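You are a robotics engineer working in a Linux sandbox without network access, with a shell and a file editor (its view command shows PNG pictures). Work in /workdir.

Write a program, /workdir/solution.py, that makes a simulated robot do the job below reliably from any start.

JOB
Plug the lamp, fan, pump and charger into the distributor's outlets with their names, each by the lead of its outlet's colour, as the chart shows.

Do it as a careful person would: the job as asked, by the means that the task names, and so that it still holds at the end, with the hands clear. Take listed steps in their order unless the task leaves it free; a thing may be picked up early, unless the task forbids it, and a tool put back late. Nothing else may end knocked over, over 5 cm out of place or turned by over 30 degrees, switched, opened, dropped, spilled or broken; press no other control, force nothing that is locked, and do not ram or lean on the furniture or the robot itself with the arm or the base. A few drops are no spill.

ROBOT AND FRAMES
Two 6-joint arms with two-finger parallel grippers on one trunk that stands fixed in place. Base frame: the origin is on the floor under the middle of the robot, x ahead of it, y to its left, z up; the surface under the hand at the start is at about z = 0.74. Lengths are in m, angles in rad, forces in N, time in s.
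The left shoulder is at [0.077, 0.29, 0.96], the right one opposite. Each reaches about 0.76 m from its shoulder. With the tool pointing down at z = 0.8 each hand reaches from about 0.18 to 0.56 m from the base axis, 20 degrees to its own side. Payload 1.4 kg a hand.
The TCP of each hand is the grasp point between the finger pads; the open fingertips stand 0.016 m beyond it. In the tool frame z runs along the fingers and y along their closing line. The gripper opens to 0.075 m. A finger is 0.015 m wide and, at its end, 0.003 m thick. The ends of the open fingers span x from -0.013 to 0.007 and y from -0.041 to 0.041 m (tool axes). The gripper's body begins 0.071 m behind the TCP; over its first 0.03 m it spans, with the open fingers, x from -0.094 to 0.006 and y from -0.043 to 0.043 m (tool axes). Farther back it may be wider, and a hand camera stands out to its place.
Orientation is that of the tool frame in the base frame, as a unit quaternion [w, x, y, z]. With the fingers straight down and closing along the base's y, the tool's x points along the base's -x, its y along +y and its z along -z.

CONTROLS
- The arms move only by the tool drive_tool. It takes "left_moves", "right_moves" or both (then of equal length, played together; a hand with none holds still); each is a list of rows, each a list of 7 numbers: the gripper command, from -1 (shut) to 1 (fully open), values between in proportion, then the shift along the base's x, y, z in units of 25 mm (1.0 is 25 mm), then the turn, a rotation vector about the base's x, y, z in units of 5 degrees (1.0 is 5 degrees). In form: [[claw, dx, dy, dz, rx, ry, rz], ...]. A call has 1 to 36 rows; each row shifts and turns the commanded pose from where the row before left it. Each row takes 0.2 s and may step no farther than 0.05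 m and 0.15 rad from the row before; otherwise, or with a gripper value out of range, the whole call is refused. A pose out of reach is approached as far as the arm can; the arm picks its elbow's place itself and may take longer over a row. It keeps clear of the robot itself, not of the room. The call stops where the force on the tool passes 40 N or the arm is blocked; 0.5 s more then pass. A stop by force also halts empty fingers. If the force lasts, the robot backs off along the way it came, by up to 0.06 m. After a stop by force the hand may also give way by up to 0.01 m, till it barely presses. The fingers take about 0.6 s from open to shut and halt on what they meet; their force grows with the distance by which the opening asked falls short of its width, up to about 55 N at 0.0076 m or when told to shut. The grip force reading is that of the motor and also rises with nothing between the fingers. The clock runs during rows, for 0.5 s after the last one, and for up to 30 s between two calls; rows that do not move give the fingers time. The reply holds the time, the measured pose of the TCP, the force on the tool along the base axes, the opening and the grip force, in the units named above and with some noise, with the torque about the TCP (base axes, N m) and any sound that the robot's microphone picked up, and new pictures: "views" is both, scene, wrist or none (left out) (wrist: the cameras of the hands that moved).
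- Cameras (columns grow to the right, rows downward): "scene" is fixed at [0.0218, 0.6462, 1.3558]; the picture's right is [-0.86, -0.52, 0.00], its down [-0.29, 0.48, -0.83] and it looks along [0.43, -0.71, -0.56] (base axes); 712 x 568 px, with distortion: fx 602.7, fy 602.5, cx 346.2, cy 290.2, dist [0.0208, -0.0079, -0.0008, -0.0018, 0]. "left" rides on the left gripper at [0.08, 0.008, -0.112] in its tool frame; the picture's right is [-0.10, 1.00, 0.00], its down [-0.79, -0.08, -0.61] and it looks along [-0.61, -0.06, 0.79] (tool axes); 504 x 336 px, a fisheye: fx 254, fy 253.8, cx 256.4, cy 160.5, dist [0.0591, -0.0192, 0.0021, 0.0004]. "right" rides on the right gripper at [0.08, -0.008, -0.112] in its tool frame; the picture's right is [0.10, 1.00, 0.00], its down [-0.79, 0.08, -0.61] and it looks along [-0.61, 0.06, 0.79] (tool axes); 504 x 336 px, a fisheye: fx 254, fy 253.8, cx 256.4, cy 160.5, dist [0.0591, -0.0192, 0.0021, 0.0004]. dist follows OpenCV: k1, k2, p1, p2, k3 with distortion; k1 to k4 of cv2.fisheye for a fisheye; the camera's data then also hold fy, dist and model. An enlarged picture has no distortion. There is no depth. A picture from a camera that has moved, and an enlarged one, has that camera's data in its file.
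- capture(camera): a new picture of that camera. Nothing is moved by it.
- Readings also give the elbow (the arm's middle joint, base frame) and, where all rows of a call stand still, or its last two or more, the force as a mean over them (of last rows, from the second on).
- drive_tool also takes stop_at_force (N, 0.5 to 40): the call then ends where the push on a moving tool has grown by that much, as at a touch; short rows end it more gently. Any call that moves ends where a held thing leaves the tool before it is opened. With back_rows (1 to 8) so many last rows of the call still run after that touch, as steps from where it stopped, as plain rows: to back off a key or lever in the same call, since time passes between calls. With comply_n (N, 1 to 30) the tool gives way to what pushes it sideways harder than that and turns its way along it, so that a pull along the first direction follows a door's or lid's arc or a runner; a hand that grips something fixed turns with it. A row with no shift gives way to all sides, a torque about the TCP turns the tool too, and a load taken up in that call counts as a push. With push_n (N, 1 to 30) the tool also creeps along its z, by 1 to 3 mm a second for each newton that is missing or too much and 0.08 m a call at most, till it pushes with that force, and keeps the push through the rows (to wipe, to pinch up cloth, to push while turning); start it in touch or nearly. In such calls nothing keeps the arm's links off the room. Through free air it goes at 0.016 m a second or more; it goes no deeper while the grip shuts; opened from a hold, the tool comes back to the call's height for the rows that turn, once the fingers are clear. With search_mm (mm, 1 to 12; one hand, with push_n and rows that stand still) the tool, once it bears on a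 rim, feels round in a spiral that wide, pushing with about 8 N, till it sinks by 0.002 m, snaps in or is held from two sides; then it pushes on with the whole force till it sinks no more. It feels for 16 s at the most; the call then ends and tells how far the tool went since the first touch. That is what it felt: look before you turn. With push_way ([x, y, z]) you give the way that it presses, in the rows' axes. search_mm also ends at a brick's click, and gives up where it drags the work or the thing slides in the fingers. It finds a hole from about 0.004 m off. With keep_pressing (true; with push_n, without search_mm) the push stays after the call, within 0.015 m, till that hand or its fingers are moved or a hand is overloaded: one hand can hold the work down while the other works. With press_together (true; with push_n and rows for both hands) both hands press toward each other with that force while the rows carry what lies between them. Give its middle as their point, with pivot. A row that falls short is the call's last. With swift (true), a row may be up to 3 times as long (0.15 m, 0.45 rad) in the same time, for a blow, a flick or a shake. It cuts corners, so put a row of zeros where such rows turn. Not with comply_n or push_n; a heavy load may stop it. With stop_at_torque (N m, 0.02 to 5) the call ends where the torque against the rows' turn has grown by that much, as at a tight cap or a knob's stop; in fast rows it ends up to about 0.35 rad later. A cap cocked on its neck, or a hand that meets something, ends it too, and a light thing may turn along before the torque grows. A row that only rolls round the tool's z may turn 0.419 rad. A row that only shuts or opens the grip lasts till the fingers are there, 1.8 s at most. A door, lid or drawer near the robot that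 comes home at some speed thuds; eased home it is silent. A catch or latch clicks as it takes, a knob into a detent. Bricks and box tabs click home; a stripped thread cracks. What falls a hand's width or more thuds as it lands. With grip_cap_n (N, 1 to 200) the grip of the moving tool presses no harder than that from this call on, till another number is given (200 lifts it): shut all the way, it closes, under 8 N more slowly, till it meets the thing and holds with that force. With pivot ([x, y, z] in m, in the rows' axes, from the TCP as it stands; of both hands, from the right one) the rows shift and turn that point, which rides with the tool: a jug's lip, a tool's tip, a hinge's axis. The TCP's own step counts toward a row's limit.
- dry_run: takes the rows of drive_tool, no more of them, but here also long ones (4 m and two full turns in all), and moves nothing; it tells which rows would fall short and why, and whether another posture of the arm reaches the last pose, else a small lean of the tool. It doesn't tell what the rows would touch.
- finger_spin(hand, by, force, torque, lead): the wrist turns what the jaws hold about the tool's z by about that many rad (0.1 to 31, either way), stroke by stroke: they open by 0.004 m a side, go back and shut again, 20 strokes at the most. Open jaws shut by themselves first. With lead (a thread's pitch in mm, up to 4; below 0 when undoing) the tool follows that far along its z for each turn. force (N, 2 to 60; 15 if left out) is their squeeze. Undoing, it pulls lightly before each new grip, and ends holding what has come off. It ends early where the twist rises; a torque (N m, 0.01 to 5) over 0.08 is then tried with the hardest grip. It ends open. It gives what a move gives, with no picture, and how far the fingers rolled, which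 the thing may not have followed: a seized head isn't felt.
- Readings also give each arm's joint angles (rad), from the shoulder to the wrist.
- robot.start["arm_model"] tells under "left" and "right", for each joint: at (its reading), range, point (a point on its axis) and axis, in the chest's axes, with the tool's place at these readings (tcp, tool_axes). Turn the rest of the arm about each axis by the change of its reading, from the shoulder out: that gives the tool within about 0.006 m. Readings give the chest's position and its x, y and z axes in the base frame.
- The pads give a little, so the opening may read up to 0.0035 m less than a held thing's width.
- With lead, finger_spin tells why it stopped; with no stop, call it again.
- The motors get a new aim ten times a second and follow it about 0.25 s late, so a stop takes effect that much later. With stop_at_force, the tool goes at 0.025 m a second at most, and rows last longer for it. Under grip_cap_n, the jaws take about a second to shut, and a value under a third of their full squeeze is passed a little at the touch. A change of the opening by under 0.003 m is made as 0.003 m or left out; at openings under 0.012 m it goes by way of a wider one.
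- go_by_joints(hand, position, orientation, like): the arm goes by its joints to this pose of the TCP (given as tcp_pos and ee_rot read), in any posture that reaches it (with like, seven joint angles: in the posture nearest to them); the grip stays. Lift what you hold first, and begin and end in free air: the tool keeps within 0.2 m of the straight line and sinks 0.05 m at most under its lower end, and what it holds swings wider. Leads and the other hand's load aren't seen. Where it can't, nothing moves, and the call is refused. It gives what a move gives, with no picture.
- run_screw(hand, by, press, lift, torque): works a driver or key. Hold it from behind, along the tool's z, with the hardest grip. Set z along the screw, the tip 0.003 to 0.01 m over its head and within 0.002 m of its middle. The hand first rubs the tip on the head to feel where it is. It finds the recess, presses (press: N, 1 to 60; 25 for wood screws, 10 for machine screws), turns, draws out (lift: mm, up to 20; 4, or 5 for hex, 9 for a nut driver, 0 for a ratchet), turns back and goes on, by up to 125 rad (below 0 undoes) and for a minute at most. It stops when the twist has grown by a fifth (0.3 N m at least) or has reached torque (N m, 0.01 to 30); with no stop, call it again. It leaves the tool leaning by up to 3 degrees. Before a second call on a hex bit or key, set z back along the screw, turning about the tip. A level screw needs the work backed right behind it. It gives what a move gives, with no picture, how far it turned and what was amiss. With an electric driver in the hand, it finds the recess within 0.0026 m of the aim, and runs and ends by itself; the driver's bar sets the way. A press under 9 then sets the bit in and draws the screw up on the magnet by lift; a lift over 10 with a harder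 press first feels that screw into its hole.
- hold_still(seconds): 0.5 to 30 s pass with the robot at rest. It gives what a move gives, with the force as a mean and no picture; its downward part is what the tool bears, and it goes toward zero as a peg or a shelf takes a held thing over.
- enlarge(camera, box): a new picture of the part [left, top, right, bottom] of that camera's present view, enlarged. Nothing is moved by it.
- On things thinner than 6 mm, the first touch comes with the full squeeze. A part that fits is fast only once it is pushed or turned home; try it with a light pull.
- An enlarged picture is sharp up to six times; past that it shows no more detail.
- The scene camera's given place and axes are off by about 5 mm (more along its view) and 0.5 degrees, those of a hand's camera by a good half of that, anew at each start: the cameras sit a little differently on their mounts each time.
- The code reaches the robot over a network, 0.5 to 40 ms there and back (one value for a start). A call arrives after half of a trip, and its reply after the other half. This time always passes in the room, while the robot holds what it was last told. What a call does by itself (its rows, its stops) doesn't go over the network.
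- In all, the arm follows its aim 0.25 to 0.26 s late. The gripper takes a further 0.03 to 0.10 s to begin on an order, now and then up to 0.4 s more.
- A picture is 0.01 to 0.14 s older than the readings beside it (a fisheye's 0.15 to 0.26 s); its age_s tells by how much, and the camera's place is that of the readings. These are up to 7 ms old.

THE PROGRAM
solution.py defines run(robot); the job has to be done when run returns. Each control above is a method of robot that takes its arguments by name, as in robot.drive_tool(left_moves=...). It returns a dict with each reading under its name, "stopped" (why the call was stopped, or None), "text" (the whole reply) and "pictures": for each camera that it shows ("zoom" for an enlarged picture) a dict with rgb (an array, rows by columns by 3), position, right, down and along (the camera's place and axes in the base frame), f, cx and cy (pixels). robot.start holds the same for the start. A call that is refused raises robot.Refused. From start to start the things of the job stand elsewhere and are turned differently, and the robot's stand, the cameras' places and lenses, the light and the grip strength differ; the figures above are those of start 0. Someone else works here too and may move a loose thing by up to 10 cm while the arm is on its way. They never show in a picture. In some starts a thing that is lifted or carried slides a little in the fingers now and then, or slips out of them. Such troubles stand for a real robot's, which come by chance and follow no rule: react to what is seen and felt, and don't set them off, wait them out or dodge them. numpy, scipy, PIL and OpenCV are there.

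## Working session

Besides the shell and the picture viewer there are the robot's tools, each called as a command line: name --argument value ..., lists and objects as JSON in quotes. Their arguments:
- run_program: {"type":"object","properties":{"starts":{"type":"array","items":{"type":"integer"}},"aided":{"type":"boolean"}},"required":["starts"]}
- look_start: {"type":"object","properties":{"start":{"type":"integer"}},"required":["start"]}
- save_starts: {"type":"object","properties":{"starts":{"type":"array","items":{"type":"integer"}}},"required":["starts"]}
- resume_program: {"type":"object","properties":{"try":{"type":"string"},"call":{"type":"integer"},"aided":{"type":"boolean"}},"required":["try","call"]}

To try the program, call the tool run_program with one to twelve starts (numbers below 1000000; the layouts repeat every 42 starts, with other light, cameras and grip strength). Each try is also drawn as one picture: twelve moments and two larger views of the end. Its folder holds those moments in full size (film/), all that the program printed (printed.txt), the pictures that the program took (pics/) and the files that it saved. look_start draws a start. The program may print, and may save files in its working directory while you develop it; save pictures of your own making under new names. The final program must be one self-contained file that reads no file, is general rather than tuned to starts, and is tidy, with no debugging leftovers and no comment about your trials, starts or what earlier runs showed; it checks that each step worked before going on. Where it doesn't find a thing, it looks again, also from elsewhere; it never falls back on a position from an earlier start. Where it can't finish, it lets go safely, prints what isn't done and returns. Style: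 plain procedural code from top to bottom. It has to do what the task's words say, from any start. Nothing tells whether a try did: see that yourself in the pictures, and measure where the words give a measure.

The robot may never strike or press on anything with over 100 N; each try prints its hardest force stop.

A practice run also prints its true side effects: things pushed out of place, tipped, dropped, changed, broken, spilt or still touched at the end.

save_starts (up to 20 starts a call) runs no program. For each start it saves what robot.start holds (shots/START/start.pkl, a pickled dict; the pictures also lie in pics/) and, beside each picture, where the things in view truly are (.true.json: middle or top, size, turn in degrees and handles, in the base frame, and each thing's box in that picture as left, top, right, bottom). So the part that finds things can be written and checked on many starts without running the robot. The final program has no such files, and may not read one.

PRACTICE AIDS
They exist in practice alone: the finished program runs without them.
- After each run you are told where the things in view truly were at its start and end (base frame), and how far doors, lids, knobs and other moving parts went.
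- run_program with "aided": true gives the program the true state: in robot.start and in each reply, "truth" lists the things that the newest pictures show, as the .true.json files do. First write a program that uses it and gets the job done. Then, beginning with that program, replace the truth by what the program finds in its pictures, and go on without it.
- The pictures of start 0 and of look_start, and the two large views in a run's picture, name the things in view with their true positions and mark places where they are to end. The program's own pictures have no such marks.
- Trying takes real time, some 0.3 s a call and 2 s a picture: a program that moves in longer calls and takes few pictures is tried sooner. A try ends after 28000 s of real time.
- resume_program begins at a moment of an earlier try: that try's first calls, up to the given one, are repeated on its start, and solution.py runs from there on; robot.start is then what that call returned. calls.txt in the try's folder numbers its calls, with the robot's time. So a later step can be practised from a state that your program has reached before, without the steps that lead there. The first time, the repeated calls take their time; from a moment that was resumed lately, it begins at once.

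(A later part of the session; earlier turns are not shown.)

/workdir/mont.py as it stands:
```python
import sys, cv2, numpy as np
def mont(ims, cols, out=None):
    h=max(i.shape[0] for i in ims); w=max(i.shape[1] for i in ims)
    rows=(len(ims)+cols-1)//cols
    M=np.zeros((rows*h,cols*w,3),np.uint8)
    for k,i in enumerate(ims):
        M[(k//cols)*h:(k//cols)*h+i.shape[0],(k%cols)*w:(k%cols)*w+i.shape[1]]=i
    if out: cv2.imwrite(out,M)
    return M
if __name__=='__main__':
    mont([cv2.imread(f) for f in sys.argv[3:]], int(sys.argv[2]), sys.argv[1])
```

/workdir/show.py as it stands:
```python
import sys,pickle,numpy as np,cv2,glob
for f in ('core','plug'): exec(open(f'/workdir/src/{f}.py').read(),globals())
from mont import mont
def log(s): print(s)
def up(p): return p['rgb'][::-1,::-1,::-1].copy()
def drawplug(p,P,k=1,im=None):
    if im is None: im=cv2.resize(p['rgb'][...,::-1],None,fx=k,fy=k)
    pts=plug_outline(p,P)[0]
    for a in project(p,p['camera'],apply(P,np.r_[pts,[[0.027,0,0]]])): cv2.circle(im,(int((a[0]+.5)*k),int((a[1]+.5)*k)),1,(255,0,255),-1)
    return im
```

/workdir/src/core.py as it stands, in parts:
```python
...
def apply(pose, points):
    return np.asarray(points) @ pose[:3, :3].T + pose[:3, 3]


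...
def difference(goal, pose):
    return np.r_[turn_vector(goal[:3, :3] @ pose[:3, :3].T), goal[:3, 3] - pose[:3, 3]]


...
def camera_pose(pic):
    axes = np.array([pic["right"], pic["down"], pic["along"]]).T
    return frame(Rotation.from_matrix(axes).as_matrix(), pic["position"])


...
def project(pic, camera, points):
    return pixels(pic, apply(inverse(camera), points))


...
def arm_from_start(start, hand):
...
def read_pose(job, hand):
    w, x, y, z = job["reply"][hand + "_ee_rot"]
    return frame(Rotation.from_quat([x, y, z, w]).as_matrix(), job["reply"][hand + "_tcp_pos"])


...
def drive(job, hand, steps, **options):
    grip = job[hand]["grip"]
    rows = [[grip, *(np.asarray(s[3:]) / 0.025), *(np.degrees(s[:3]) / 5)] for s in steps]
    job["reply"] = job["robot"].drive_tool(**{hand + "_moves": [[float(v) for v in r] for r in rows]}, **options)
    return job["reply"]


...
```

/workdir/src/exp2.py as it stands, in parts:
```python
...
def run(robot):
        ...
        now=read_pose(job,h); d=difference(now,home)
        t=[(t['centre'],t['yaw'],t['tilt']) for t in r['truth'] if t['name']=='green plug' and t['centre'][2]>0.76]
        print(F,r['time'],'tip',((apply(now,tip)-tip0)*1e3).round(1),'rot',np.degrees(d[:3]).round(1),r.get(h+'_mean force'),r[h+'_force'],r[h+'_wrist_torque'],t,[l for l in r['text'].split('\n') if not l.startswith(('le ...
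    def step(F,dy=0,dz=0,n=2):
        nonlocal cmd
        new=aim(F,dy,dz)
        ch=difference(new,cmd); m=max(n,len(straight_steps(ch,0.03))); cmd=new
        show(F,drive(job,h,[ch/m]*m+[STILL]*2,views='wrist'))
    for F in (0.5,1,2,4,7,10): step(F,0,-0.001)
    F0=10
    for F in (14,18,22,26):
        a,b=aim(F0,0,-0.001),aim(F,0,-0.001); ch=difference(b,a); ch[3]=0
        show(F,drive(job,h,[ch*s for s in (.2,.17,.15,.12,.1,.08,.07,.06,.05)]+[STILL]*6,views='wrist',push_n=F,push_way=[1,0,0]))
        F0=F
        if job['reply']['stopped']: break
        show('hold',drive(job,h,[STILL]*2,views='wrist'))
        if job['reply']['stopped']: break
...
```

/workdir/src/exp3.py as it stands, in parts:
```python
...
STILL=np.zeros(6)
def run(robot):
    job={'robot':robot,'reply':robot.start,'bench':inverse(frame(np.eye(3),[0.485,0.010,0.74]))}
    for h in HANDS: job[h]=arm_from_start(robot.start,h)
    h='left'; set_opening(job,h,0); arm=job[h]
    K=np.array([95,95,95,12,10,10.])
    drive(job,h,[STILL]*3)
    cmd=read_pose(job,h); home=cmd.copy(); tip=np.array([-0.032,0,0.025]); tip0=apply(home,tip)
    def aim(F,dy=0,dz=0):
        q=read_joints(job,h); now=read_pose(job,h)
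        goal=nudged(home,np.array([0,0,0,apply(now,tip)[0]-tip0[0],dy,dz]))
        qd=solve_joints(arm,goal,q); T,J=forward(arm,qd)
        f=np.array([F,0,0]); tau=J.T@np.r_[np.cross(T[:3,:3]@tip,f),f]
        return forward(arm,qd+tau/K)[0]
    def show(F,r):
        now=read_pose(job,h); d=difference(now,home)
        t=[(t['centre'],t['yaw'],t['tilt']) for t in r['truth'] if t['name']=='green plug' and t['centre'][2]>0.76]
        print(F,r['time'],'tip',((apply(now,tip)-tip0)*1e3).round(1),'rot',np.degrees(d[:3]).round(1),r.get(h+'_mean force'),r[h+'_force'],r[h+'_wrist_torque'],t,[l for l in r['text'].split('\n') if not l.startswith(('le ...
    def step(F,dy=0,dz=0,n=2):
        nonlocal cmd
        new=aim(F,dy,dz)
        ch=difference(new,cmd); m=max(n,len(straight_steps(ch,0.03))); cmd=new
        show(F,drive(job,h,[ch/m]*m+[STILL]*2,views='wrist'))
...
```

```bash
cd /workdir; cat top.py geo.py loc.py mont.py | head -120; cat shots/0/pics/000_scene.true.json | head -40
```

```text
import json, pickle, numpy as np, cv2
from mont import mont
def truth(s):
    out=[]
    for c in ('scene','left','right'):
        for t in json.load(open(f'shots/{s}/pics/000_{c}.true.json'))['things']:
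            if not any(o['name']==t['name'] and o.get('centre')==t.get('centre') for o in out): out.append(t)
    return out
def proj(p,P):
    R=np.array([p['right'],p['down'],p['along']]); q=(P-p['position'])@R.T
    x=q[...,0]/q[...,2]; y=q[...,1]/q[...,2]; d=p.get('dist')
    if p.get('model')=='fisheye':
        r=np.hypot(q[...,0],q[...,1]); th=np.arctan2(r,q[...,2]); td=th*(1+d[0]*th**2+d[1]*th**4+d[2]*th**6+d[3]*th**8)
        x=q[...,0]/np.maximum(r,1e-9)*td; y=q[...,1]/np.maximum(r,1e-9)*td
    elif d is not None and len(d):
        r2=x*x+y*y; k=1+d[0]*r2+d[1]*r2*r2+d[4]*r2**3
        x,y=x*k+2*d[2]*x*y+d[3]*(r2+2*x*x), y*k+d[2]*(r2+2*y*y)+2*d[3]*x*y
    return np.stack([p['f']*x+p['cx'],p.get('fy',p['f'])*y+p['cy']],-1)
if __name__=='__main__':
    ims=[]
    for s in range(45):
        st=pickle.load(open(f'shots/{s}/start.pkl','rb')); p=st['pictures']['scene']
        res=0.002
        X,Y=np.meshgrid(np.arange(0.75,0.15,-res),np.arange(0.55,-0.5,-res),indexing='ij')
        uv=proj(p,np.stack([X,Y,0*X+0.745],-1)).astype(np.float32)
        im=cv2.remap(p['rgb'][...,::-1].copy(),uv[...,0],uv[...,1],cv2.INTER_LINEAR)
        im=np.clip(im*1.4,0,255).astype(np.uint8)
        for t in truth(s):
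            if 'plug' in t['name']:
                c=t['centre']; col={'yellow':(0,255,255),'red':(0,0,255),'blue':(255,100,0),'green':(0,255,0)}[t['name'].split()[0]]
                cv2.circle(im,(int((0.55-c[1])/res),int((0.75-c[0])/res)),6,col,1)
        cv2.putText(im,str(s),(5,20),0,0.7,(255,255,255),2)
        ims.append(im)
        print(s,np.round(p['position'],2),round(p['f']),p['rgb'].shape, np.round(st['left_tcp_pos'],2), ' '.join(f"{t['name'][0]}({t['centre'][0]:.2f},{t['centre'][1]:.2f},{t['centre'][2]:.3f},{t['yaw']:.0f},{t['tilt']})" for t in truth(s) if 'plug' in t['name']))
    mont(ims[:16],4,'v/a.png'); mont(ims[16:32],4,'v/b.png'); mont(ims[32:],4,'v/c.png')
    print(set(t['name'] for s in range(45) for t in truth(s)))
import numpy as np, cv2, pickle
from scipy.spatial.transform import Rotation as Rot
from top import proj
from mont import mont
def ray(p,uv):
    uv=np.array(uv,float); x=(uv[...,0]-p['cx'])/p['f']; y=(uv[...,1]-p['cy'])/p.get('fy',p['f']); d=p.get('dist')
    if p.get('model')=='fisheye':
        td=np.hypot(x,y); th=td.copy()
        for _ in range(10): th=td/(1+d[0]*th**2+d[1]*th**4+d[2]*th**6+d[3]*th**8)
        s=np.sin(th)/np.maximum(td,1e-9); v=np.stack([x*s,y*s,np.cos(th)],-1)
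    else: v=np.stack([x,y,np.ones_like(x)],-1)
    v=v@np.array([p['right'],p['down'],p['along']]); return v/np.linalg.norm(v,axis=-1,keepdims=True)
def tri(obs):
    A=np.zeros((3,3));b=np.zeros(3)
    for p,uv in obs:
        d=ray(p,uv); M=np.eye(3)-np.outer(d,d); A+=M; b+=M@p['position']
    return np.linalg.solve(A,b)
def ortho(p,o,a,b,na,nb,res):
    A,B=np.meshgrid(np.arange(na)*res,np.arange(nb)*res)
    uv=proj(p,np.array(o)+A[...,None]*np.array(a)+B[...,None]*np.array(b)).astype(np.float32)
    return cv2.remap(p['rgb'][...,::-1].copy(),uv[...,0],uv[...,1],cv2.INTER_LINEAR)
def grid(im,step):
    im=im.copy(); im[::step,::3]=(255,0,255); im[::3,::step]=(255,0,255); return im
import numpy as np, cv2, pickle
from scipy.spatial.transform import Rotation as Rot
from scipy.ndimage import map_coordinates
from mont import mont
def frame(R,p):
    T=np.eye(4); T[:3,:3]=R; T[:3,3]=p; return T
def inv(T): return frame(T[:3,:3].T,-T[:3,:3].T@T[:3,3])
def app(T,P): return P@T[:3,:3].T+T[:3,3]
def camT(p): 
    return frame(Rot.from_matrix(np.array([p['right'],p['down'],p['along']]).T).as_matrix(),p['position'])
def toolT(r,h):
    q=r[h+'_ee_rot']; return frame(Rot.from_quat([q[1],q[2],q[3],q[0]]).as_matrix(),r[h+'_tcp_pos'])
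def pix(p,q):
    d=p.get('dist')
    if p.get('model')=='fisheye':
        r=np.hypot(q[...,0],q[...,1])+1e-9; th=np.arctan2(r,q[...,2]); t2=th*th; s=th*(1+t2*(d[0]+t2*(d[1]+t2*(d[2]+t2*d[3]))))/r
        x=q[...,0]*s; y=q[...,1]*s
    else:
        z=np.maximum(q[...,2],1e-4); x=q[...,0]/z; y=q[...,1]/z
        if d is not None:
            r2=np.minimum(x*x+y*y,1.5); k=1+d[0]*r2+d[1]*r2*r2+d[4]*r2**3
            x,y=x*k+2*d[2]*x*y+d[3]*(r2+2*x*x), y*k+d[2]*(r2+2*y*y)+2*d[3]*x*y
    return np.stack([p['f']*x+p['cx'],p.get('fy',p['f'])*y+p['cy']],-1)
def twist(x,c):
    R=Rot.from_rotvec(x[:3]).as_matrix(); return frame(R,c-R@c+x[3:])
def ramp(v,a,b): return np.clip((v-a)/(b-a),0,1)
def classes(rgb):
    im=cv2.GaussianBlur(rgb.astype(np.float32),(0,0),0.7)+8
    a=np.log(im[...,0]/im[...,1]); b=np.log(im[...,2]/im[...,1]); lo=im.min(2)
    return np.stack([ramp(b,-0.5,-0.9)*ramp(a,-0.3,-0.1)*ramp(a,0.4,0.3), ramp(b,0.38,0.55)*ramp(a,-0.5,-0.9)*ramp(im[...,2],50,80), ramp(a,0.35,0.7)*ramp(b,-0.55,-0.35), ramp(b,-0.1,-0.4)*ramp(a,-0.4,-0.9), ramp(lo,50,110)*ramp(np.hypot(a,b),0.3,0.18)],-1)
PAR=dict(zs=0.044,zt=0.062,ztd=0.062,rr=0.011,rm=0.0035,lx=0.012,lw=0.037,ld=0.014,wx=0.016,ww=0.048,wd=0.017,y0=0.286,y1=0.168,y2=-0.168,y3=-0.286,xd=0.0,zsd=0.044,xm=0.0,xr=0.0)
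OY=[0.06,0.02,-0.02,-0.06]
def edges(m):
    P=[];N=[];T=[];K=[]
    def rect(c,w,d,k):
        for t in np.linspace(-0.4,0.4,7):
            for s in (-1,1): P.append(c+[s*d/2,t*w,0]);N.append([-s,0,0]);T.append([0,1,0]);K.append(k)
        for t in np.linspace(-0.25,0.25,3):
            for s in (-1,1): P.append(c+[t*d,s*w/2,0]);N.append([0,-s,0]);T.append([1,0,0]);K.append(k)
    def circ(c,r,k,n):
        for a in np.arange(n)*2*np.pi/n:
            u=np.array([0,np.cos(a),np.sin(a)]);P.append(c+r*u);N.append(-u);T.append([0,-np.sin(a),np.cos(a)]);K.append(k)
    for k,y in enumerate(OY):
        rect(np.array([m['lx'],y,m['zt']]),m['lw'],m['ld'],k); circ(np.array([m['xr'],y,m['zs']]),m['rr'],k,20); circ(np.array([m['xm'],y,m['zs']]),m['rm'],5,12)
        rect(np.array([m['wx'],m[f'y{k}'],m['ztd']]),m['ww'],m['wd'],4); circ(np.array([m['xd'],m[f'y{k}'],m['zsd']]),m['rm'],5,12)
    return np.array(P),np.array(N,float),np.array(T,float),np.array(K)
W=np.array([[.5,.5,0],[0,0,1],[1,0,0],[0,1,0],[.33,.34,.33],[.33,.34,.33]])
def samp(im,uv): return cv2.remap(im,uv[...,0].astype(np.float32),uv[...,1].astype(np.float32),cv2.INTER_LINEAR)
def find_edges(p,Tc,E,rng):
    P,N,T,K=E; Ti=inv(Tc); u=pix(p,app(Ti,P)); t=pix(p,app(Ti,P+T*1e-3))-u; i=pix(p,app(Ti,P+N*1e-3))-u
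    n=np.stack([t[:,1],-t[:,0]],1); n/=np.linalg.norm(n,axis=1,keepdims=True)+1e-12; sc=(n*i).sum(1); n*=np.sign(sc)[:,None]; sc=abs(sc)
    s=np.arange(-rng-2,rng+2.01,0.5); im=p['rgb'].astype(np.float32); tt=np.stack([-n[:,1],n[:,0]],1)
    prof=sum(samp(im,u[:,None]+s[None,:,None]*n[:,None]+k*tt[:,None]) for k in (-1,0,1))/3
    v=(prof*W[K][:,None]).sum(2)
    g=v[:,6:-2]-v[:,2:-6]; ridge=v[:,4:-4]-np.maximum(v[:,8:],v[:,:-8]); g=np.where((K==5)[:,None],ridge,g); ss=s[4:-4]
    out=v[:,:-8]
    j=np.argmax((g*np.exp(-0.5*(ss/rng)**2))[:,1:-1],1)+1; r=np.arange(len(j)); a,b,c=g[r,j-1],g[r,j],g[r,j+1]
    off=ss[j]+0.5*np.clip(0.5*(a-c)/np.minimum(a-2*b+c,-1e-6),-1,1)
    h,w=im.shape[:2]
    ok=(u[:,0]>4)&(u[:,0]<w-5)&(u[:,1]>4)&(u[:,1]<h-5)&(b>=a)&(b>=c)&(sc>0.25)&np.where(K==5,(b>6)&(sc>1.3),(b>18)&(out[r,j]<0.62*v[r,j+8]))
    return u+off[:,None]*n,n,ok
{"time_s": 0.0, "things": [{"name": "yellow lead", "centre": [0.409, -0.166, 0.743], "corners": [[0.438, -0.271, 0.747], [0.422, -0.075, 0.742], [0.388, -0.076, 0.742], [0.393, -0.274, 0.747]], "top_z": 0.747, "box": [367, 260, 433, 325]}, {"name": "yellow plug", "centre": [0.395, -0.298, 0.747], "size": [0.014, 0.014, 0.052], "yaw": -176.0, "tilt": 90, "foot_top_z": [0.74, 0.754], "box": [431, 254, 443, 268]}, {"name": "yellow plug", "centre": [0.439, -0.295, 0.747], "size": [0.014, 0.014, 0.052], "yaw": -176.0, "tilt": 90, "foot_top_z": [0.74, 0.754], "box": [409, 249, 421, 262]}, {"name": "green lead", "centre": [0.422, 0.208, 0.743], "corners": [[0.443, 0.119, 0.742], [0.436, 0.317, 0.747], [0.391, 0.313, 0.747], [0.415, 0.117, 0.742]], "top_z": 0.747, "box": [206, 378, 311, 484]}, {"name": "green plug", "centre": [0.39, 0.337, 0.747], "size": [0.014, 0.014, 0.052], "yaw": 4.0, "tilt": 90, "foot_top_z": [0.74,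 0.754], "box": [208, 481, 237, 516]}, {"name": "green plug", "centre": [0.435, 0.34, 0.747], "size": [0.014, 0.014, 0.052], "yaw": 4.0, "tilt": 90, "foot_top_z": [0.74, 0.754], "box": [178, 468, 207, 501]}, {"name": "blue lead", "centre": [0.379, 0.08, 0.743], "corners": [[0.434, 0.007, 0.742], [0.349, 0.185, 0.747], [0.309, 0.164, 0.747], [0.409, -0.006, 0.742]], "top_z": 0.747, "box": [319, 337, 363, 429]}, {"name": "blue plug", "centre": [0.298, 0.185, 0.747], "size": [0.014, 0.014, 0.052], "yaw": 28.0, "tilt": 90, "foot_top_z": [0.74, 0.754], "box": [347, 428, 359, 461]}, {"name": "blue plug", "centre": [0.337, 0.206, 0.747], "size": [0.014, 0.014, 0.052], "yaw": 28.0, "tilt": 90, "foot_top_z": [0.74, 0.754], "box": [312, 428, 325, 460]}, {"name": "red lead", "centre": [0.301, -0.037, 0.743], "corners": [[0.333, -0.142, 0.747], [0.308, 0.057, 0.742], [0.277, 0.053, 0.742], [0.288, -0.146, 0.747]], "top_z": 0.747, "box": [388, 311, 459, 394]}, {"name": "red plug", "centre": [0.29, -0.17, 0.747], "size": [0.014, 0.014, 0.052], "yaw": -175.0, "tilt": 90, "foot_top_z": [0.74, 0.754], "box": [455, 302, 469, 320]}, {"name": "red plug", "centre": [0.335, -0.166, 0.747], "size": [0.014, 0.014, 0.052], "yaw": -175.0, "tilt": 90, "foot_top_z": [0.74, 0.754], "box": [431, 295, 444, 313]}, {"name": "walnut wedge", "centre": [0.457, 0.455, 0.751], "size": [0.046, 0.009, 0.022], "yaw": 0.0, "tilt": 0, "foot_top_z": [0.74, 0.762], "box": [88, 538, 124, 567]}]}
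```

```bash
cd /workdir; rm -f v/*.png; python top.py > v/top.txt; python - <<'EOF'
import cv2
for n in 'abc':
    im=cv2.imread(f'/workdir/v/{n}.png'); print(im.shape)
EOF
cut -c1-75 v/top.txt | head -45
```

```text
(1200, 2100, 3)
(1200, 2100, 3)
(1200, 2100, 3)
0 [0.02 0.65 1.36] 603 (568, 712, 3) [0.3  0.14 1.01] y(0.40,-0.30,0.747,-1
1 [0.2  0.72 1.49] 621 (568, 712, 3) [0.31 0.12 1.01] y(0.38,-0.28,0.747,-1
2 [0.12 0.65 1.5 ] 614 (568, 712, 3) [0.31 0.12 1.01] y(0.39,-0.18,0.747,15
3 [0.28 0.69 1.47] 605 (568, 712, 3) [0.26 0.09 1.01] y(0.39,-0.31,0.747,-1
4 [-0.27  0.67  2.28] 778 (568, 712, 3) [0.26 0.09 1.01] y(0.39,-0.21,0.747
5 [0.31 0.65 1.39] 575 (568, 712, 3) [0.26 0.08 1.01] y(0.41,-0.33,0.747,-1
6 [-0.02  1.14  1.99] 778 (568, 712, 3) [0.26 0.07 1.01] y(0.41,-0.19,0.747
7 [0.25 0.69 1.52] 623 (568, 712, 3) [0.26 0.09 1.01] y(0.40,-0.16,0.747,-1
8 [-0.17  1.32  1.74] 778 (568, 712, 3) [0.31 0.13 1.01] y(0.41,-0.30,0.747
9 [0.21 0.25 1.79] 576 (568, 712, 3) [0.25 0.1  1.01] y(0.41,-0.26,0.747,-1
10 [0.03 0.74 1.49] 528 (568, 712, 3) [0.31 0.13 1.01] y(0.42,-0.32,0.747,-
11 [0.09 0.86 1.62] 778 (568, 712, 3) [0.26 0.07 1.01] y(0.40,-0.28,0.747,-
12 [0.21 0.58 1.48] 660 (568, 712, 3) [0.3  0.13 1.01] y(0.43,-0.18,0.747,1
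13 [ 0.02 -0.61  1.49] 625 (568, 712, 3) [0.27 0.03 1.01] y(0.40,-0.35,0.74
14 [ 0.23 -0.69  1.36] 683 (568, 712, 3) [0.31 0.13 1.01] y(0.44,-0.19,0.74
15 [0.16 1.06 1.56] 778 (568, 712, 3) [0.31 0.13 1.01] y(0.40,-0.32,0.747,-
16 [0.09 0.65 1.42] 587 (568, 712, 3) [0.26 0.1  1.01] y(0.40,-0.37,0.747,1
17 [ 0.26 -0.64  1.59] 749 (568, 712, 3) [0.26 0.09 1.01] y(0.43,-0.27,0.74
18 [ 0.33 -0.64  1.46] 649 (568, 712, 3) [0.3  0.15 1.01] y(0.41,-0.22,0.74
19 [0.31 0.84 1.11] 637 (568, 712, 3) [0.29 0.16 1.01] y(0.40,-0.25,0.747,1
20 [0.11 0.67 1.34] 633 (568, 712, 3) [0.3  0.15 1.01] y(0.41,-0.28,0.747,1
21 [0.22 0.76 1.39] 630 (568, 712, 3) [0.3  0.14 1.01] y(0.46,-0.18,0.747,-
22 [0.77 0.52 1.42] 567 (568, 712, 3) [0.31 0.3  1.01] y(0.25,-0.38,0.747,1
23 [0.11 0.68 1.36] 631 (568, 712, 3) [0.3  0.16 1.01] y(0.41,-0.21,0.747,-
24 [ 0.42 -0.58  1.56] 621 (568, 712, 3) [0.26 0.47 1.01] y(0.43,-0.21,0.74
25 [0.14 0.86 1.19] 651 (568, 712, 3) [0.29 0.17 1.01] y(0.42,-0.26,0.747,1
26 [0.22 0.77 1.39] 593 (568, 712, 3) [0.25 0.1  1.01] y(0.38,-0.17,0.747,-
27 [0.29 0.71 1.44] 572 (568, 712, 3) [0.31 0.12 1.01] y(0.45,-0.22,0.747,-
28 [0.28 0.76 1.36] 580 (568, 712, 3) [0.25 0.1  1.01] y(0.38,-0.32,0.747,1
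29 [-0.01  1.07  1.31] 778 (568, 712, 3) [0.29 0.16 1.01] y(0.41,-0.34,0.74
30 [0.21 0.71 1.42] 553 (568, 712, 3) [0.26 0.08 1.01] y(0.41,-0.27,0.747,1
31 [0.29 0.81 1.36] 572 (568, 712, 3) [0.3  0.14 1.01] y(0.38,-0.32,0.747,1
32 [0.15 0.61 1.39] 618 (568, 712, 3) [0.31 0.12 1.01] y(0.37,-0.24,0.747,-
33 [0.24 0.77 1.27] 622 (568, 712, 3) [0.3  0.14 1.01] y(0.41,-0.23,0.747,-
34 [0.07 0.78 1.16] 659 (568, 712, 3) [0.3  0.13 1.01] y(0.39,-0.21,0.747,-
35 [0.14 1.08 1.31] 778 (568, 712, 3) [0.27 0.06 1.01] y(0.40,-0.24,0.747,1
36 [-0.1   1.05  1.27] 778 (568, 712, 3) [0.31 0.13 1.01] y(0.39,-0.13,0.74
37 [0.14 0.28 2.14] 778 (568, 712, 3) [0.26 0.47 1.03] y(0.39,-0.25,0.747,1
38 [0.18 0.79 1.82] 778 (568, 712, 3) [0.3  0.14 1.01] y(0.40,-0.21,0.747,1
39 [-0.15  1.32  1.81] 778 (568, 712, 3) [0.28 0.44 1.  ] y(0.39,-0.35,0.74
40 [0.16 0.95 1.72] 778 (568, 712, 3) [0.3  0.15 1.01] y(0.38,-0.18,0.747,-
41 [0.25 0.82 1.42] 610 (568, 712, 3) [0.25 0.1  1.01] y(0.41,-0.21,0.747,-
42 [0.03 0.61 1.41] 596 (568, 712, 3) [0.31 0.13 1.01] y(0.40,-0.30,0.747,-
43 [0.25 0.8  1.39] 620 (568, 712, 3) [0.31 0.13 1.01] y(0.38,-0.28,0.747,-
44 [-0.21  1.28  1.79] 778 (568, 712, 3) [0.29 0.16 1.01] y(0.39,-0.18,0.74
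```

View /workdir/v/a.png

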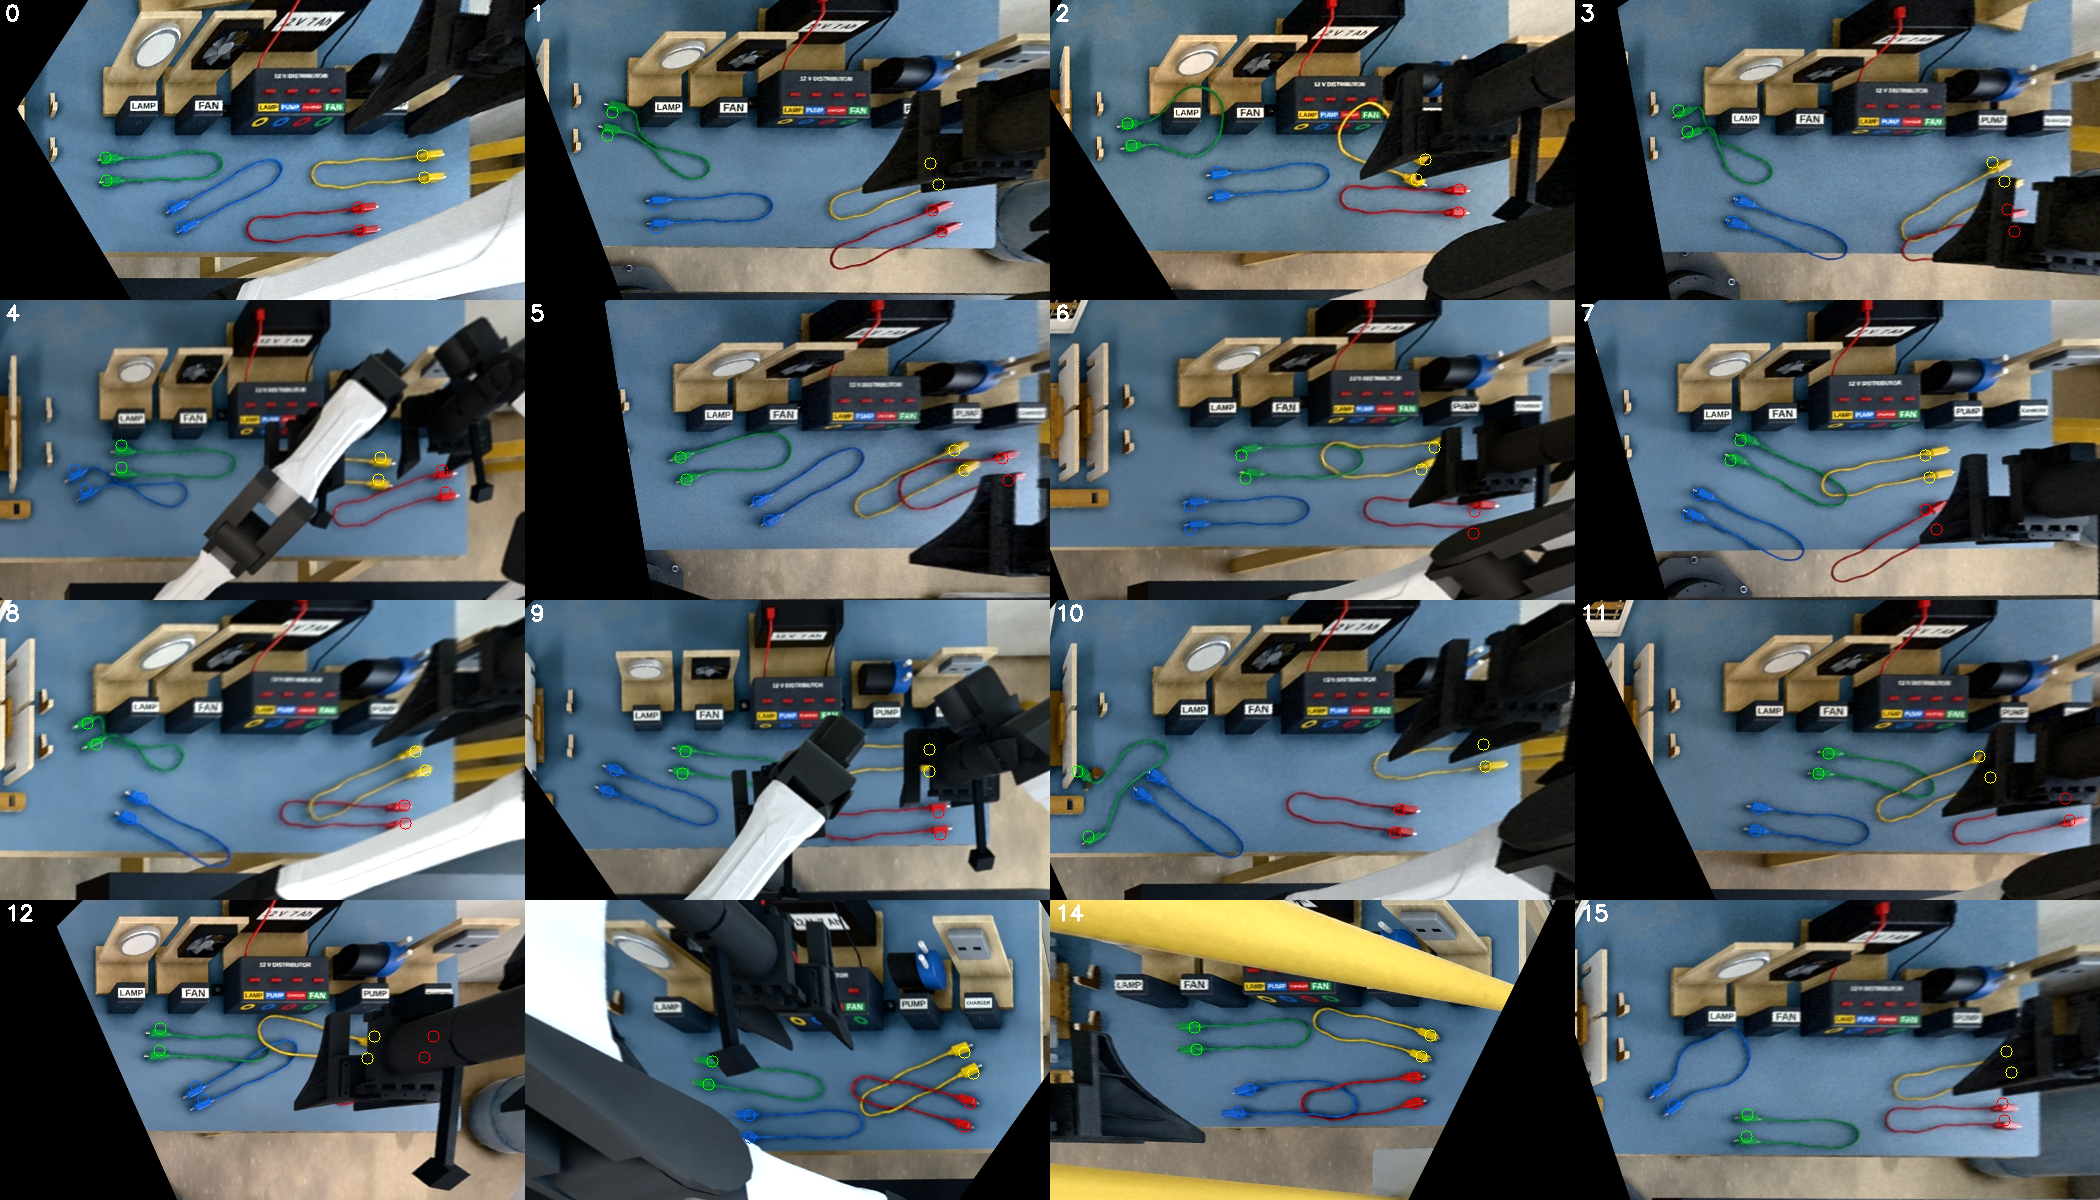

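View /workdir/shots/22/pics/000_scene.png

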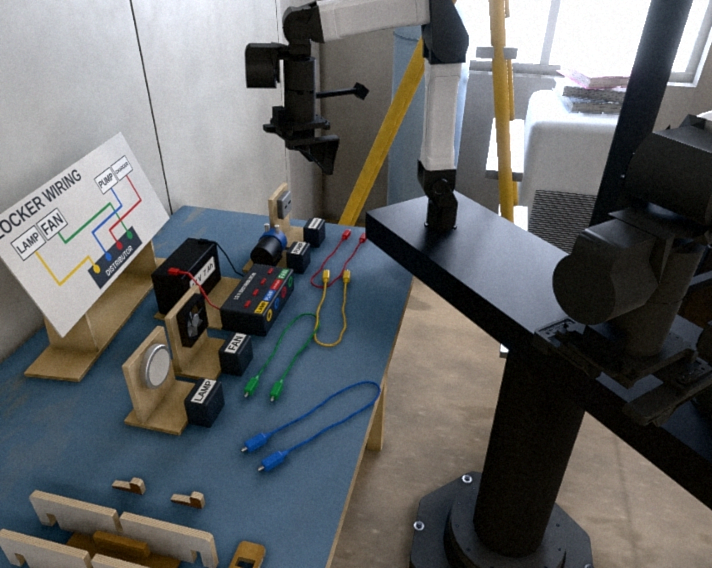

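```bash
cd /workdir; python - <<'EOF'
s=open('src/exp2.py').read()
i=s.index("    for F in (0.5,1,2,4,7,10)")
s=s[:i]+'''    for F in (0.5,2,7): step(F,0,0)
    def ramp(Fs):
        nonlocal cmd
        st=[]
        for F in Fs:
            new=aim(F); st.append(difference(new,cmd)); cmd=new
        r=drive(job,h,st+[STILL]*2,views='wrist'); show(Fs,r)
        if r['stopped']: cmd=read_pose(job,h)
    ramp([9,11,13,15,15,15,12,9,6,3])
    ramp([6,9,12,15,18,20,22,24,26,26,26,23,20,17,14,11,8,5,2,0])
    ramp([-2,-4,-6]);ramp([-8]);ramp([-10]);ramp([-7,-4,-2,0])
'''
s=s.replace("[95,95,95,12,10,10.]","[88,88,88,11,11,11.]")
open('src/exp3.py','w').write(s)
EOF
cat src/core.py src/exp3.py > solution.py
```

```text
(no output)
```

resume_program --try "007_start0" --call 18 --aided true

```text
start 0: the program ran to its end; ended at 39 s after 10 calls; force stops 0; side effects: fan lead green a is still touched; picture: runs/012_start0/film.png
truly, at the start (base frame, m): yellow lead middle [0.409, -0.166, 0.743]; yellow plug middle [0.395, -0.298, 0.747], turned -176.0 degrees; yellow plug middle [0.439, -0.295, 0.747], turned -176.0 degrees; green lead middle [0.422, 0.208, 0.743]; green plug middle [0.39, 0.337, 0.747], turned 4.0 degrees; green plug middle [0.435, 0.34, 0.747], turned 4.0 degrees; blue lead middle [0.379, 0.08, 0.743]; blue plug middle [0.298, 0.185, 0.747], turned 28.0 degrees; blue plug middle [0.337, 0.206, 0.747], turned 28.0 degrees; red lead middle [0.301, -0.037, 0.743]; red plug middle [0.29, -0.17, 0.747], turned -175.0 degrees; red plug middle [0.335, -0.166, 0.747], turned -175.0 degrees; walnut wedge middle [0.457, 0.455, 0.751], turned 0.0 degrees
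truly, at the end (base frame, m): yellow lead middle [0.409, -0.166, 0.743]; yellow plug middle [0.395, -0.298, 0.747], turned -176.0 degrees; yellow plug middle [0.439, -0.295, 0.747], turned -176.0 degrees; green lead middle [0.395, 0.138, 0.749]; green plug middle [0.466, 0.18, 0.776], turned -90.0 degrees; green plug middle [0.425, 0.279, 0.747], turned -8.0 degrees; blue lead middle [0.379, 0.08, 0.743]; blue plug middle [0.298, 0.185, 0.747], turned 28.0 degrees; blue plug middle [0.338, 0.206, 0.747], turned 28.0 degrees; red lead middle [0.301, -0.037, 0.743]; red plug middle [0.29, -0.17, 0.747], turned -175.0 degrees; red plug middle [0.335, -0.166, 0.747], turned -175.0 degrees; walnut wedge middle [0.457, 0.455, 0.751], turned 0.0 degrees; walnut wedge middle [0.547, 0.455, 0.751], turned 0.0 degrees; white shelf strip middle [0.5, 0.53, 0.776], turned 0.0 degrees; wiring chart middle [0.799, 0.084, 0.887], turned -82.0 degrees
0.5 24.7 tip [ 3.1 -0.2  1.5] rot [-0.2 -0.2 -0. ] [-0.62, 0.18, 0.1] [-1.2, -0.2, 0.3] [-0.01, 0.03, -0.03] [([0.459, 0.179, 0.778], -90.0, 91)] []
2 26.1 tip [ 3.6  0.4 -0.7] rot [ 0.1  0.1 -0.1] [-2.04, 0.2, -1.29] [-2.0, 1.7, -1.6] [-0.01, 0.07, 0.01] [([0.459, 0.18, 0.776], -90.0, 90)] []
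7 27.4 tip [ 7.6  0.6 -0.4] rot [-0.1 -0.7  0.2] [-5.59, 0.03, -1.73] [-5.5, 1.1, -1.9] [-0.01, 0.11, 0.02] [([0.462, 0.18, 0.776], -90.0, 91)] []
[9, 11, 13, 15, 15, 15, 12, 9, 6, 3] 30.3 tip [ 9.1  0.7 -0.5] rot [-0.1 -0.  -0.2] [-1.2, -0.04, -2.18] [-1.5, -1.0, -1.9] [0.01, 0.11, -0.01] [([0.464, 0.18, 0.776], -91.0, 91)] []
[6, 9, 12, 15, 18, 20, 22, 24, 26, 26, 26, 23, 20, 17, 14, 11, 8, 5, 2, 0] 33.1 tip [12.3  0.7 -0.7] rot [-0.6 -0.2  0.3] None [0.0, -0.9, -4.4] [0.01, 0.18, -0.02] [([0.469, 0.18, 0.776], -90.0, 91)] ['heard: snap', 'stops so far: 1', 'stopped in row 12 (left hand): the arm was blocked; the commanded pose is now the measured one']
[-2, -4, -6] 34.7 tip [ 9.2 -0.6 -1.4] rot [-0.2 -0.  -0. ] [4.86, -0.2, -2.14] [5.6, -1.2, -2.2] [-0.06, -0.01, 0.02] [([0.469, 0.18, 0.776], -90.0, 91)] ['stops so far: 1']
[-8] 35.8 tip [ 8.6 -0.6 -1.4] rot [-0.2 -0.  -0. ] [8.07, -0.15, -1.28] [5.7, -0.2, -1.4] [0.0, -0.06, -0.01] [([0.469, 0.18, 0.776], -90.0, 91)] ['stops so far: 1']
[-10] 36.9 tip [ 5.7 -0.3 -2.1] rot [-0.   0.7 -0. ] [7.86, 0.54, -0.66] [8.2, 0.1, -0.9] [0.01, -0.07, 0.0] [([0.466, 0.18, 0.776], -90.0, 91)] ['stops so far: 1']
[-7, -4, -2, 0] 38.7 tip [ 9.7 -0.7 -0.4] rot [-0.1 -0.7  0.5] [0.39, 0.25, -1.63] [1.1, -0.2, -0.1] [-0.03, 0.08, -0.01] [([0.466, 0.18, 0.776], -90.0, 91)] ['stops so far: 1']
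```

```bash
cd /workdir; cat > t3.py <<'EOF'
from show import *
np.set_printoptions(suppress=True,linewidth=160)
st=pickle.load(open('shots/0/start.pkl','rb')); arm=arm_from_start(st,'left')
print(arm['range'].round(2)); print(arm['axes'].round(2)); print(arm['points'].round(3)); print(arm['at'])
for s in range(42):
    st=pickle.load(open(f'shots/{s}/start.pkl','rb')); print(s,np.round(st['left_tcp_pos'],2),np.round(st['right_tcp_pos'],2),np.round(st['right_ee_rot'],1),end=' | ' if s%2==0 else '\n')
def hand_points(w):
    P=[]
    for z,x0,x1,t in ((0.016,-0.004,0.008,0.004),(0.0,-0.015,0.007,0.008),(-0.02,-0.03,0.007,0.014),(-0.045,-0.055,0.007,0.025),(-0.071,-0.094,0.007,0.04),(-0.1,-0.094,0.007,0.04)):
        P+=[[x,s*(w/2+t),z] for x in (x0,x1) for s in (-1,1)]
    P+=[[x,y,z] for x in (0.065,0.11) for y in (-0.025,0.025) for z in (-0.1,-0.14)]
    return np.array(P)
ims=[]
for s,h in ((0,'left'),(22,'right'),(13,'left'),(14,'right'),(10,'left'),(19,'left')):
    st=pickle.load(open(f'shots/{s}/start.pkl','rb')); p=st['pictures']['scene']
    T=read_pose({'reply':st},h); uv=project(p,camera_pose(p),apply(T,hand_points(0.075)))
    c=uv.mean(0); r=np.ptp(uv,axis=0).max()*0.7; k=300/r
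    M=np.array([[k,0,300-k*c[0]],[0,k,300-k*c[1]]]); im=cv2.warpAffine((255*(p['rgb'][...,::-1]/255)**0.55).astype(np.uint8),M,(600,600),flags=cv2.INTER_CUBIC)
    for a in uv: cv2.circle(im,tuple(np.rint(M@np.r_[a,1]).astype(int).tolist()),3,(0,0,255),-1)
    ims.append(im)
mont(ims,3,'v/a.png')
EOF
rm -f v/*.png; python t3.py
```

```text
[[-2.58  3.02]
 [-1.54  2.06]
 [ 0.03  3.05]
 [-1.54  1.54]
 [ 0.03  3.11]
 [-2.06  2.06]]
[[ 0.    0.   -1.  ]
 [ 0.48  0.87  0.  ]
 [ 0.48  0.87  0.  ]
 [ 0.48  0.87  0.  ]
 [ 0.87 -0.48 -0.  ]
 [ 0.    0.    1.  ]]
[[0.06  0.3   0.919]
 [0.078 0.29  0.96 ]
 [0.127 0.263 1.218]
 [0.346 0.141 1.247]
 [0.381 0.122 1.173]
 [0.346 0.141 1.137]]
[0.50562 0.21502 1.48213 1.44618 1.56748 0.5037 ]
0 [0.3  0.14 1.01] [ 0.3  -0.15  1.01] [ 0. -0.  1. -0.] | 1 [0.31 0.12 1.01] [ 0.26 -0.09  1.01] [0. 0. 1. 0.]
2 [0.31 0.12 1.01] [ 0.26 -0.09  1.01] [ 0.  0.  1. -0.] | 3 [0.26 0.09 1.01] [ 0.28 -0.18  1.01] [0. 0. 1. 0.]
4 [0.26 0.09 1.01] [ 0.3  -0.14  1.01] [-0.  0.  1.  0.] | 5 [0.26 0.08 1.01] [ 0.28 -0.18  1.01] [-0.  0.  1.  0.]
6 [0.26 0.07 1.01] [ 0.3  -0.15  1.01] [-0. -0.  1.  0.] | 7 [0.26 0.09 1.01] [ 0.3  -0.15  1.01] [ 0. -0.  1. -0.]
8 [0.31 0.13 1.01] [ 0.26 -0.09  1.01] [ 0. -0.  1. -0.] | 9 [0.25 0.1  1.01] [ 0.3  -0.14  1.01] [ 0. -0.  1. -0.]
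10 [0.31 0.13 1.01] [ 0.31 -0.13  1.01] [-0. -0.  1.  0.] | 11 [0.26 0.07 1.01] [ 0.32 -0.23  1.01] [-0.  0.  1.  0.]
12 [0.3  0.13 1.01] [ 0.3  -0.15  1.01] [-0. -0.  1.  0.] | 13 [0.27 0.03 1.01] [ 0.31 -0.24  1.01] [-0.  0.  1.  0.]
14 [0.31 0.13 1.01] [ 0.26 -0.1   1.01] [0. 0. 1. 0.] | 15 [0.31 0.13 1.01] [ 0.3  -0.15  1.01] [ 0. -0.  1. -0.]
16 [0.26 0.1  1.01] [ 0.29 -0.17  1.01] [-0. -0.  1.  0.] | 17 [0.26 0.09 1.01] [ 0.25 -0.11  1.03] [0. 0. 1. 0.]
18 [0.3  0.15 1.01] [ 0.26 -0.08  1.01] [0. 0. 1. 0.] | 19 [0.29 0.16 1.01] [ 0.26 -0.08  1.01] [ 0. -0.  1. -0.]
20 [0.3  0.15 1.01] [ 0.26 -0.09  1.01] [0. 0. 1. 0.] | 21 [0.3  0.14 1.01] [ 0.31 -0.12  1.01] [-0. -0.  1. -0.]
22 [0.31 0.3  1.01] [ 0.28 -0.41  1.01] [-0.  0.  1.  0.] | 23 [0.3  0.16 1.01] [ 0.26 -0.08  1.01] [ 0.  0.  1. -0.]
24 [0.26 0.47 1.01] [ 0.26 -0.08  1.01] [ 0. -0.  1. -0.] | 25 [0.29 0.17 1.01] [ 0.26 -0.08  1.01] [-0.  0.  1.  0.]
26 [0.25 0.1  1.01] [ 0.3  -0.13  1.01] [-0. -0.  1.  0.] | 27 [0.31 0.12 1.01] [ 0.31 -0.13  1.01] [0. 0. 1. 0.]
28 [0.25 0.1  1.01] [ 0.3  -0.14  1.01] [-0. -0.  1.  0.] | 29 [0.29 0.16 1.01] [ 0.26 -0.09  1.01] [-0. -0.  1. -0.]
30 [0.26 0.08 1.01] [ 0.3  -0.15  1.01] [ 0. -0.  1. -0.] | 31 [0.3  0.14 1.01] [ 0.3  -0.15  1.01] [0. 0. 1. 0.]
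32 [0.31 0.12 1.01] [ 0.28 -0.17  1.01] [-0. -0.  1. -0.] | 33 [0.3  0.14 1.01] [ 0.31 -0.13  1.01] [-0. -0.  1. -0.]
34 [0.3  0.13 1.01] [ 0.3  -0.15  1.01] [-0. -0.  1. -0.] | 35 [0.27 0.06 1.01] [ 0.3  -0.16  1.01] [ 0. -0.  1. -0.]
36 [0.31 0.13 1.01] [ 0.3  -0.15  1.01] [-0.  0.  1.  0.] | 37 [0.26 0.47 1.03] [ 0.3  -0.15  1.01] [-0.  0.  1. -0.]
38 [0.3  0.14 1.01] [ 0.3  -0.15  1.01] [-0. -0.  1.  0.] | 39 [0.28 0.44 1.  ] [ 0.29 -0.17  1.01] [-0. -0.  1.  0.]
40 [0.3  0.15 1.01] [ 0.25 -0.1   1.01] [-0. -0.  1.  0.] | 41 [0.25 0.1  1.01] [ 0.31 -0.12  1.01] [-0.  0.  1.  0.]
```

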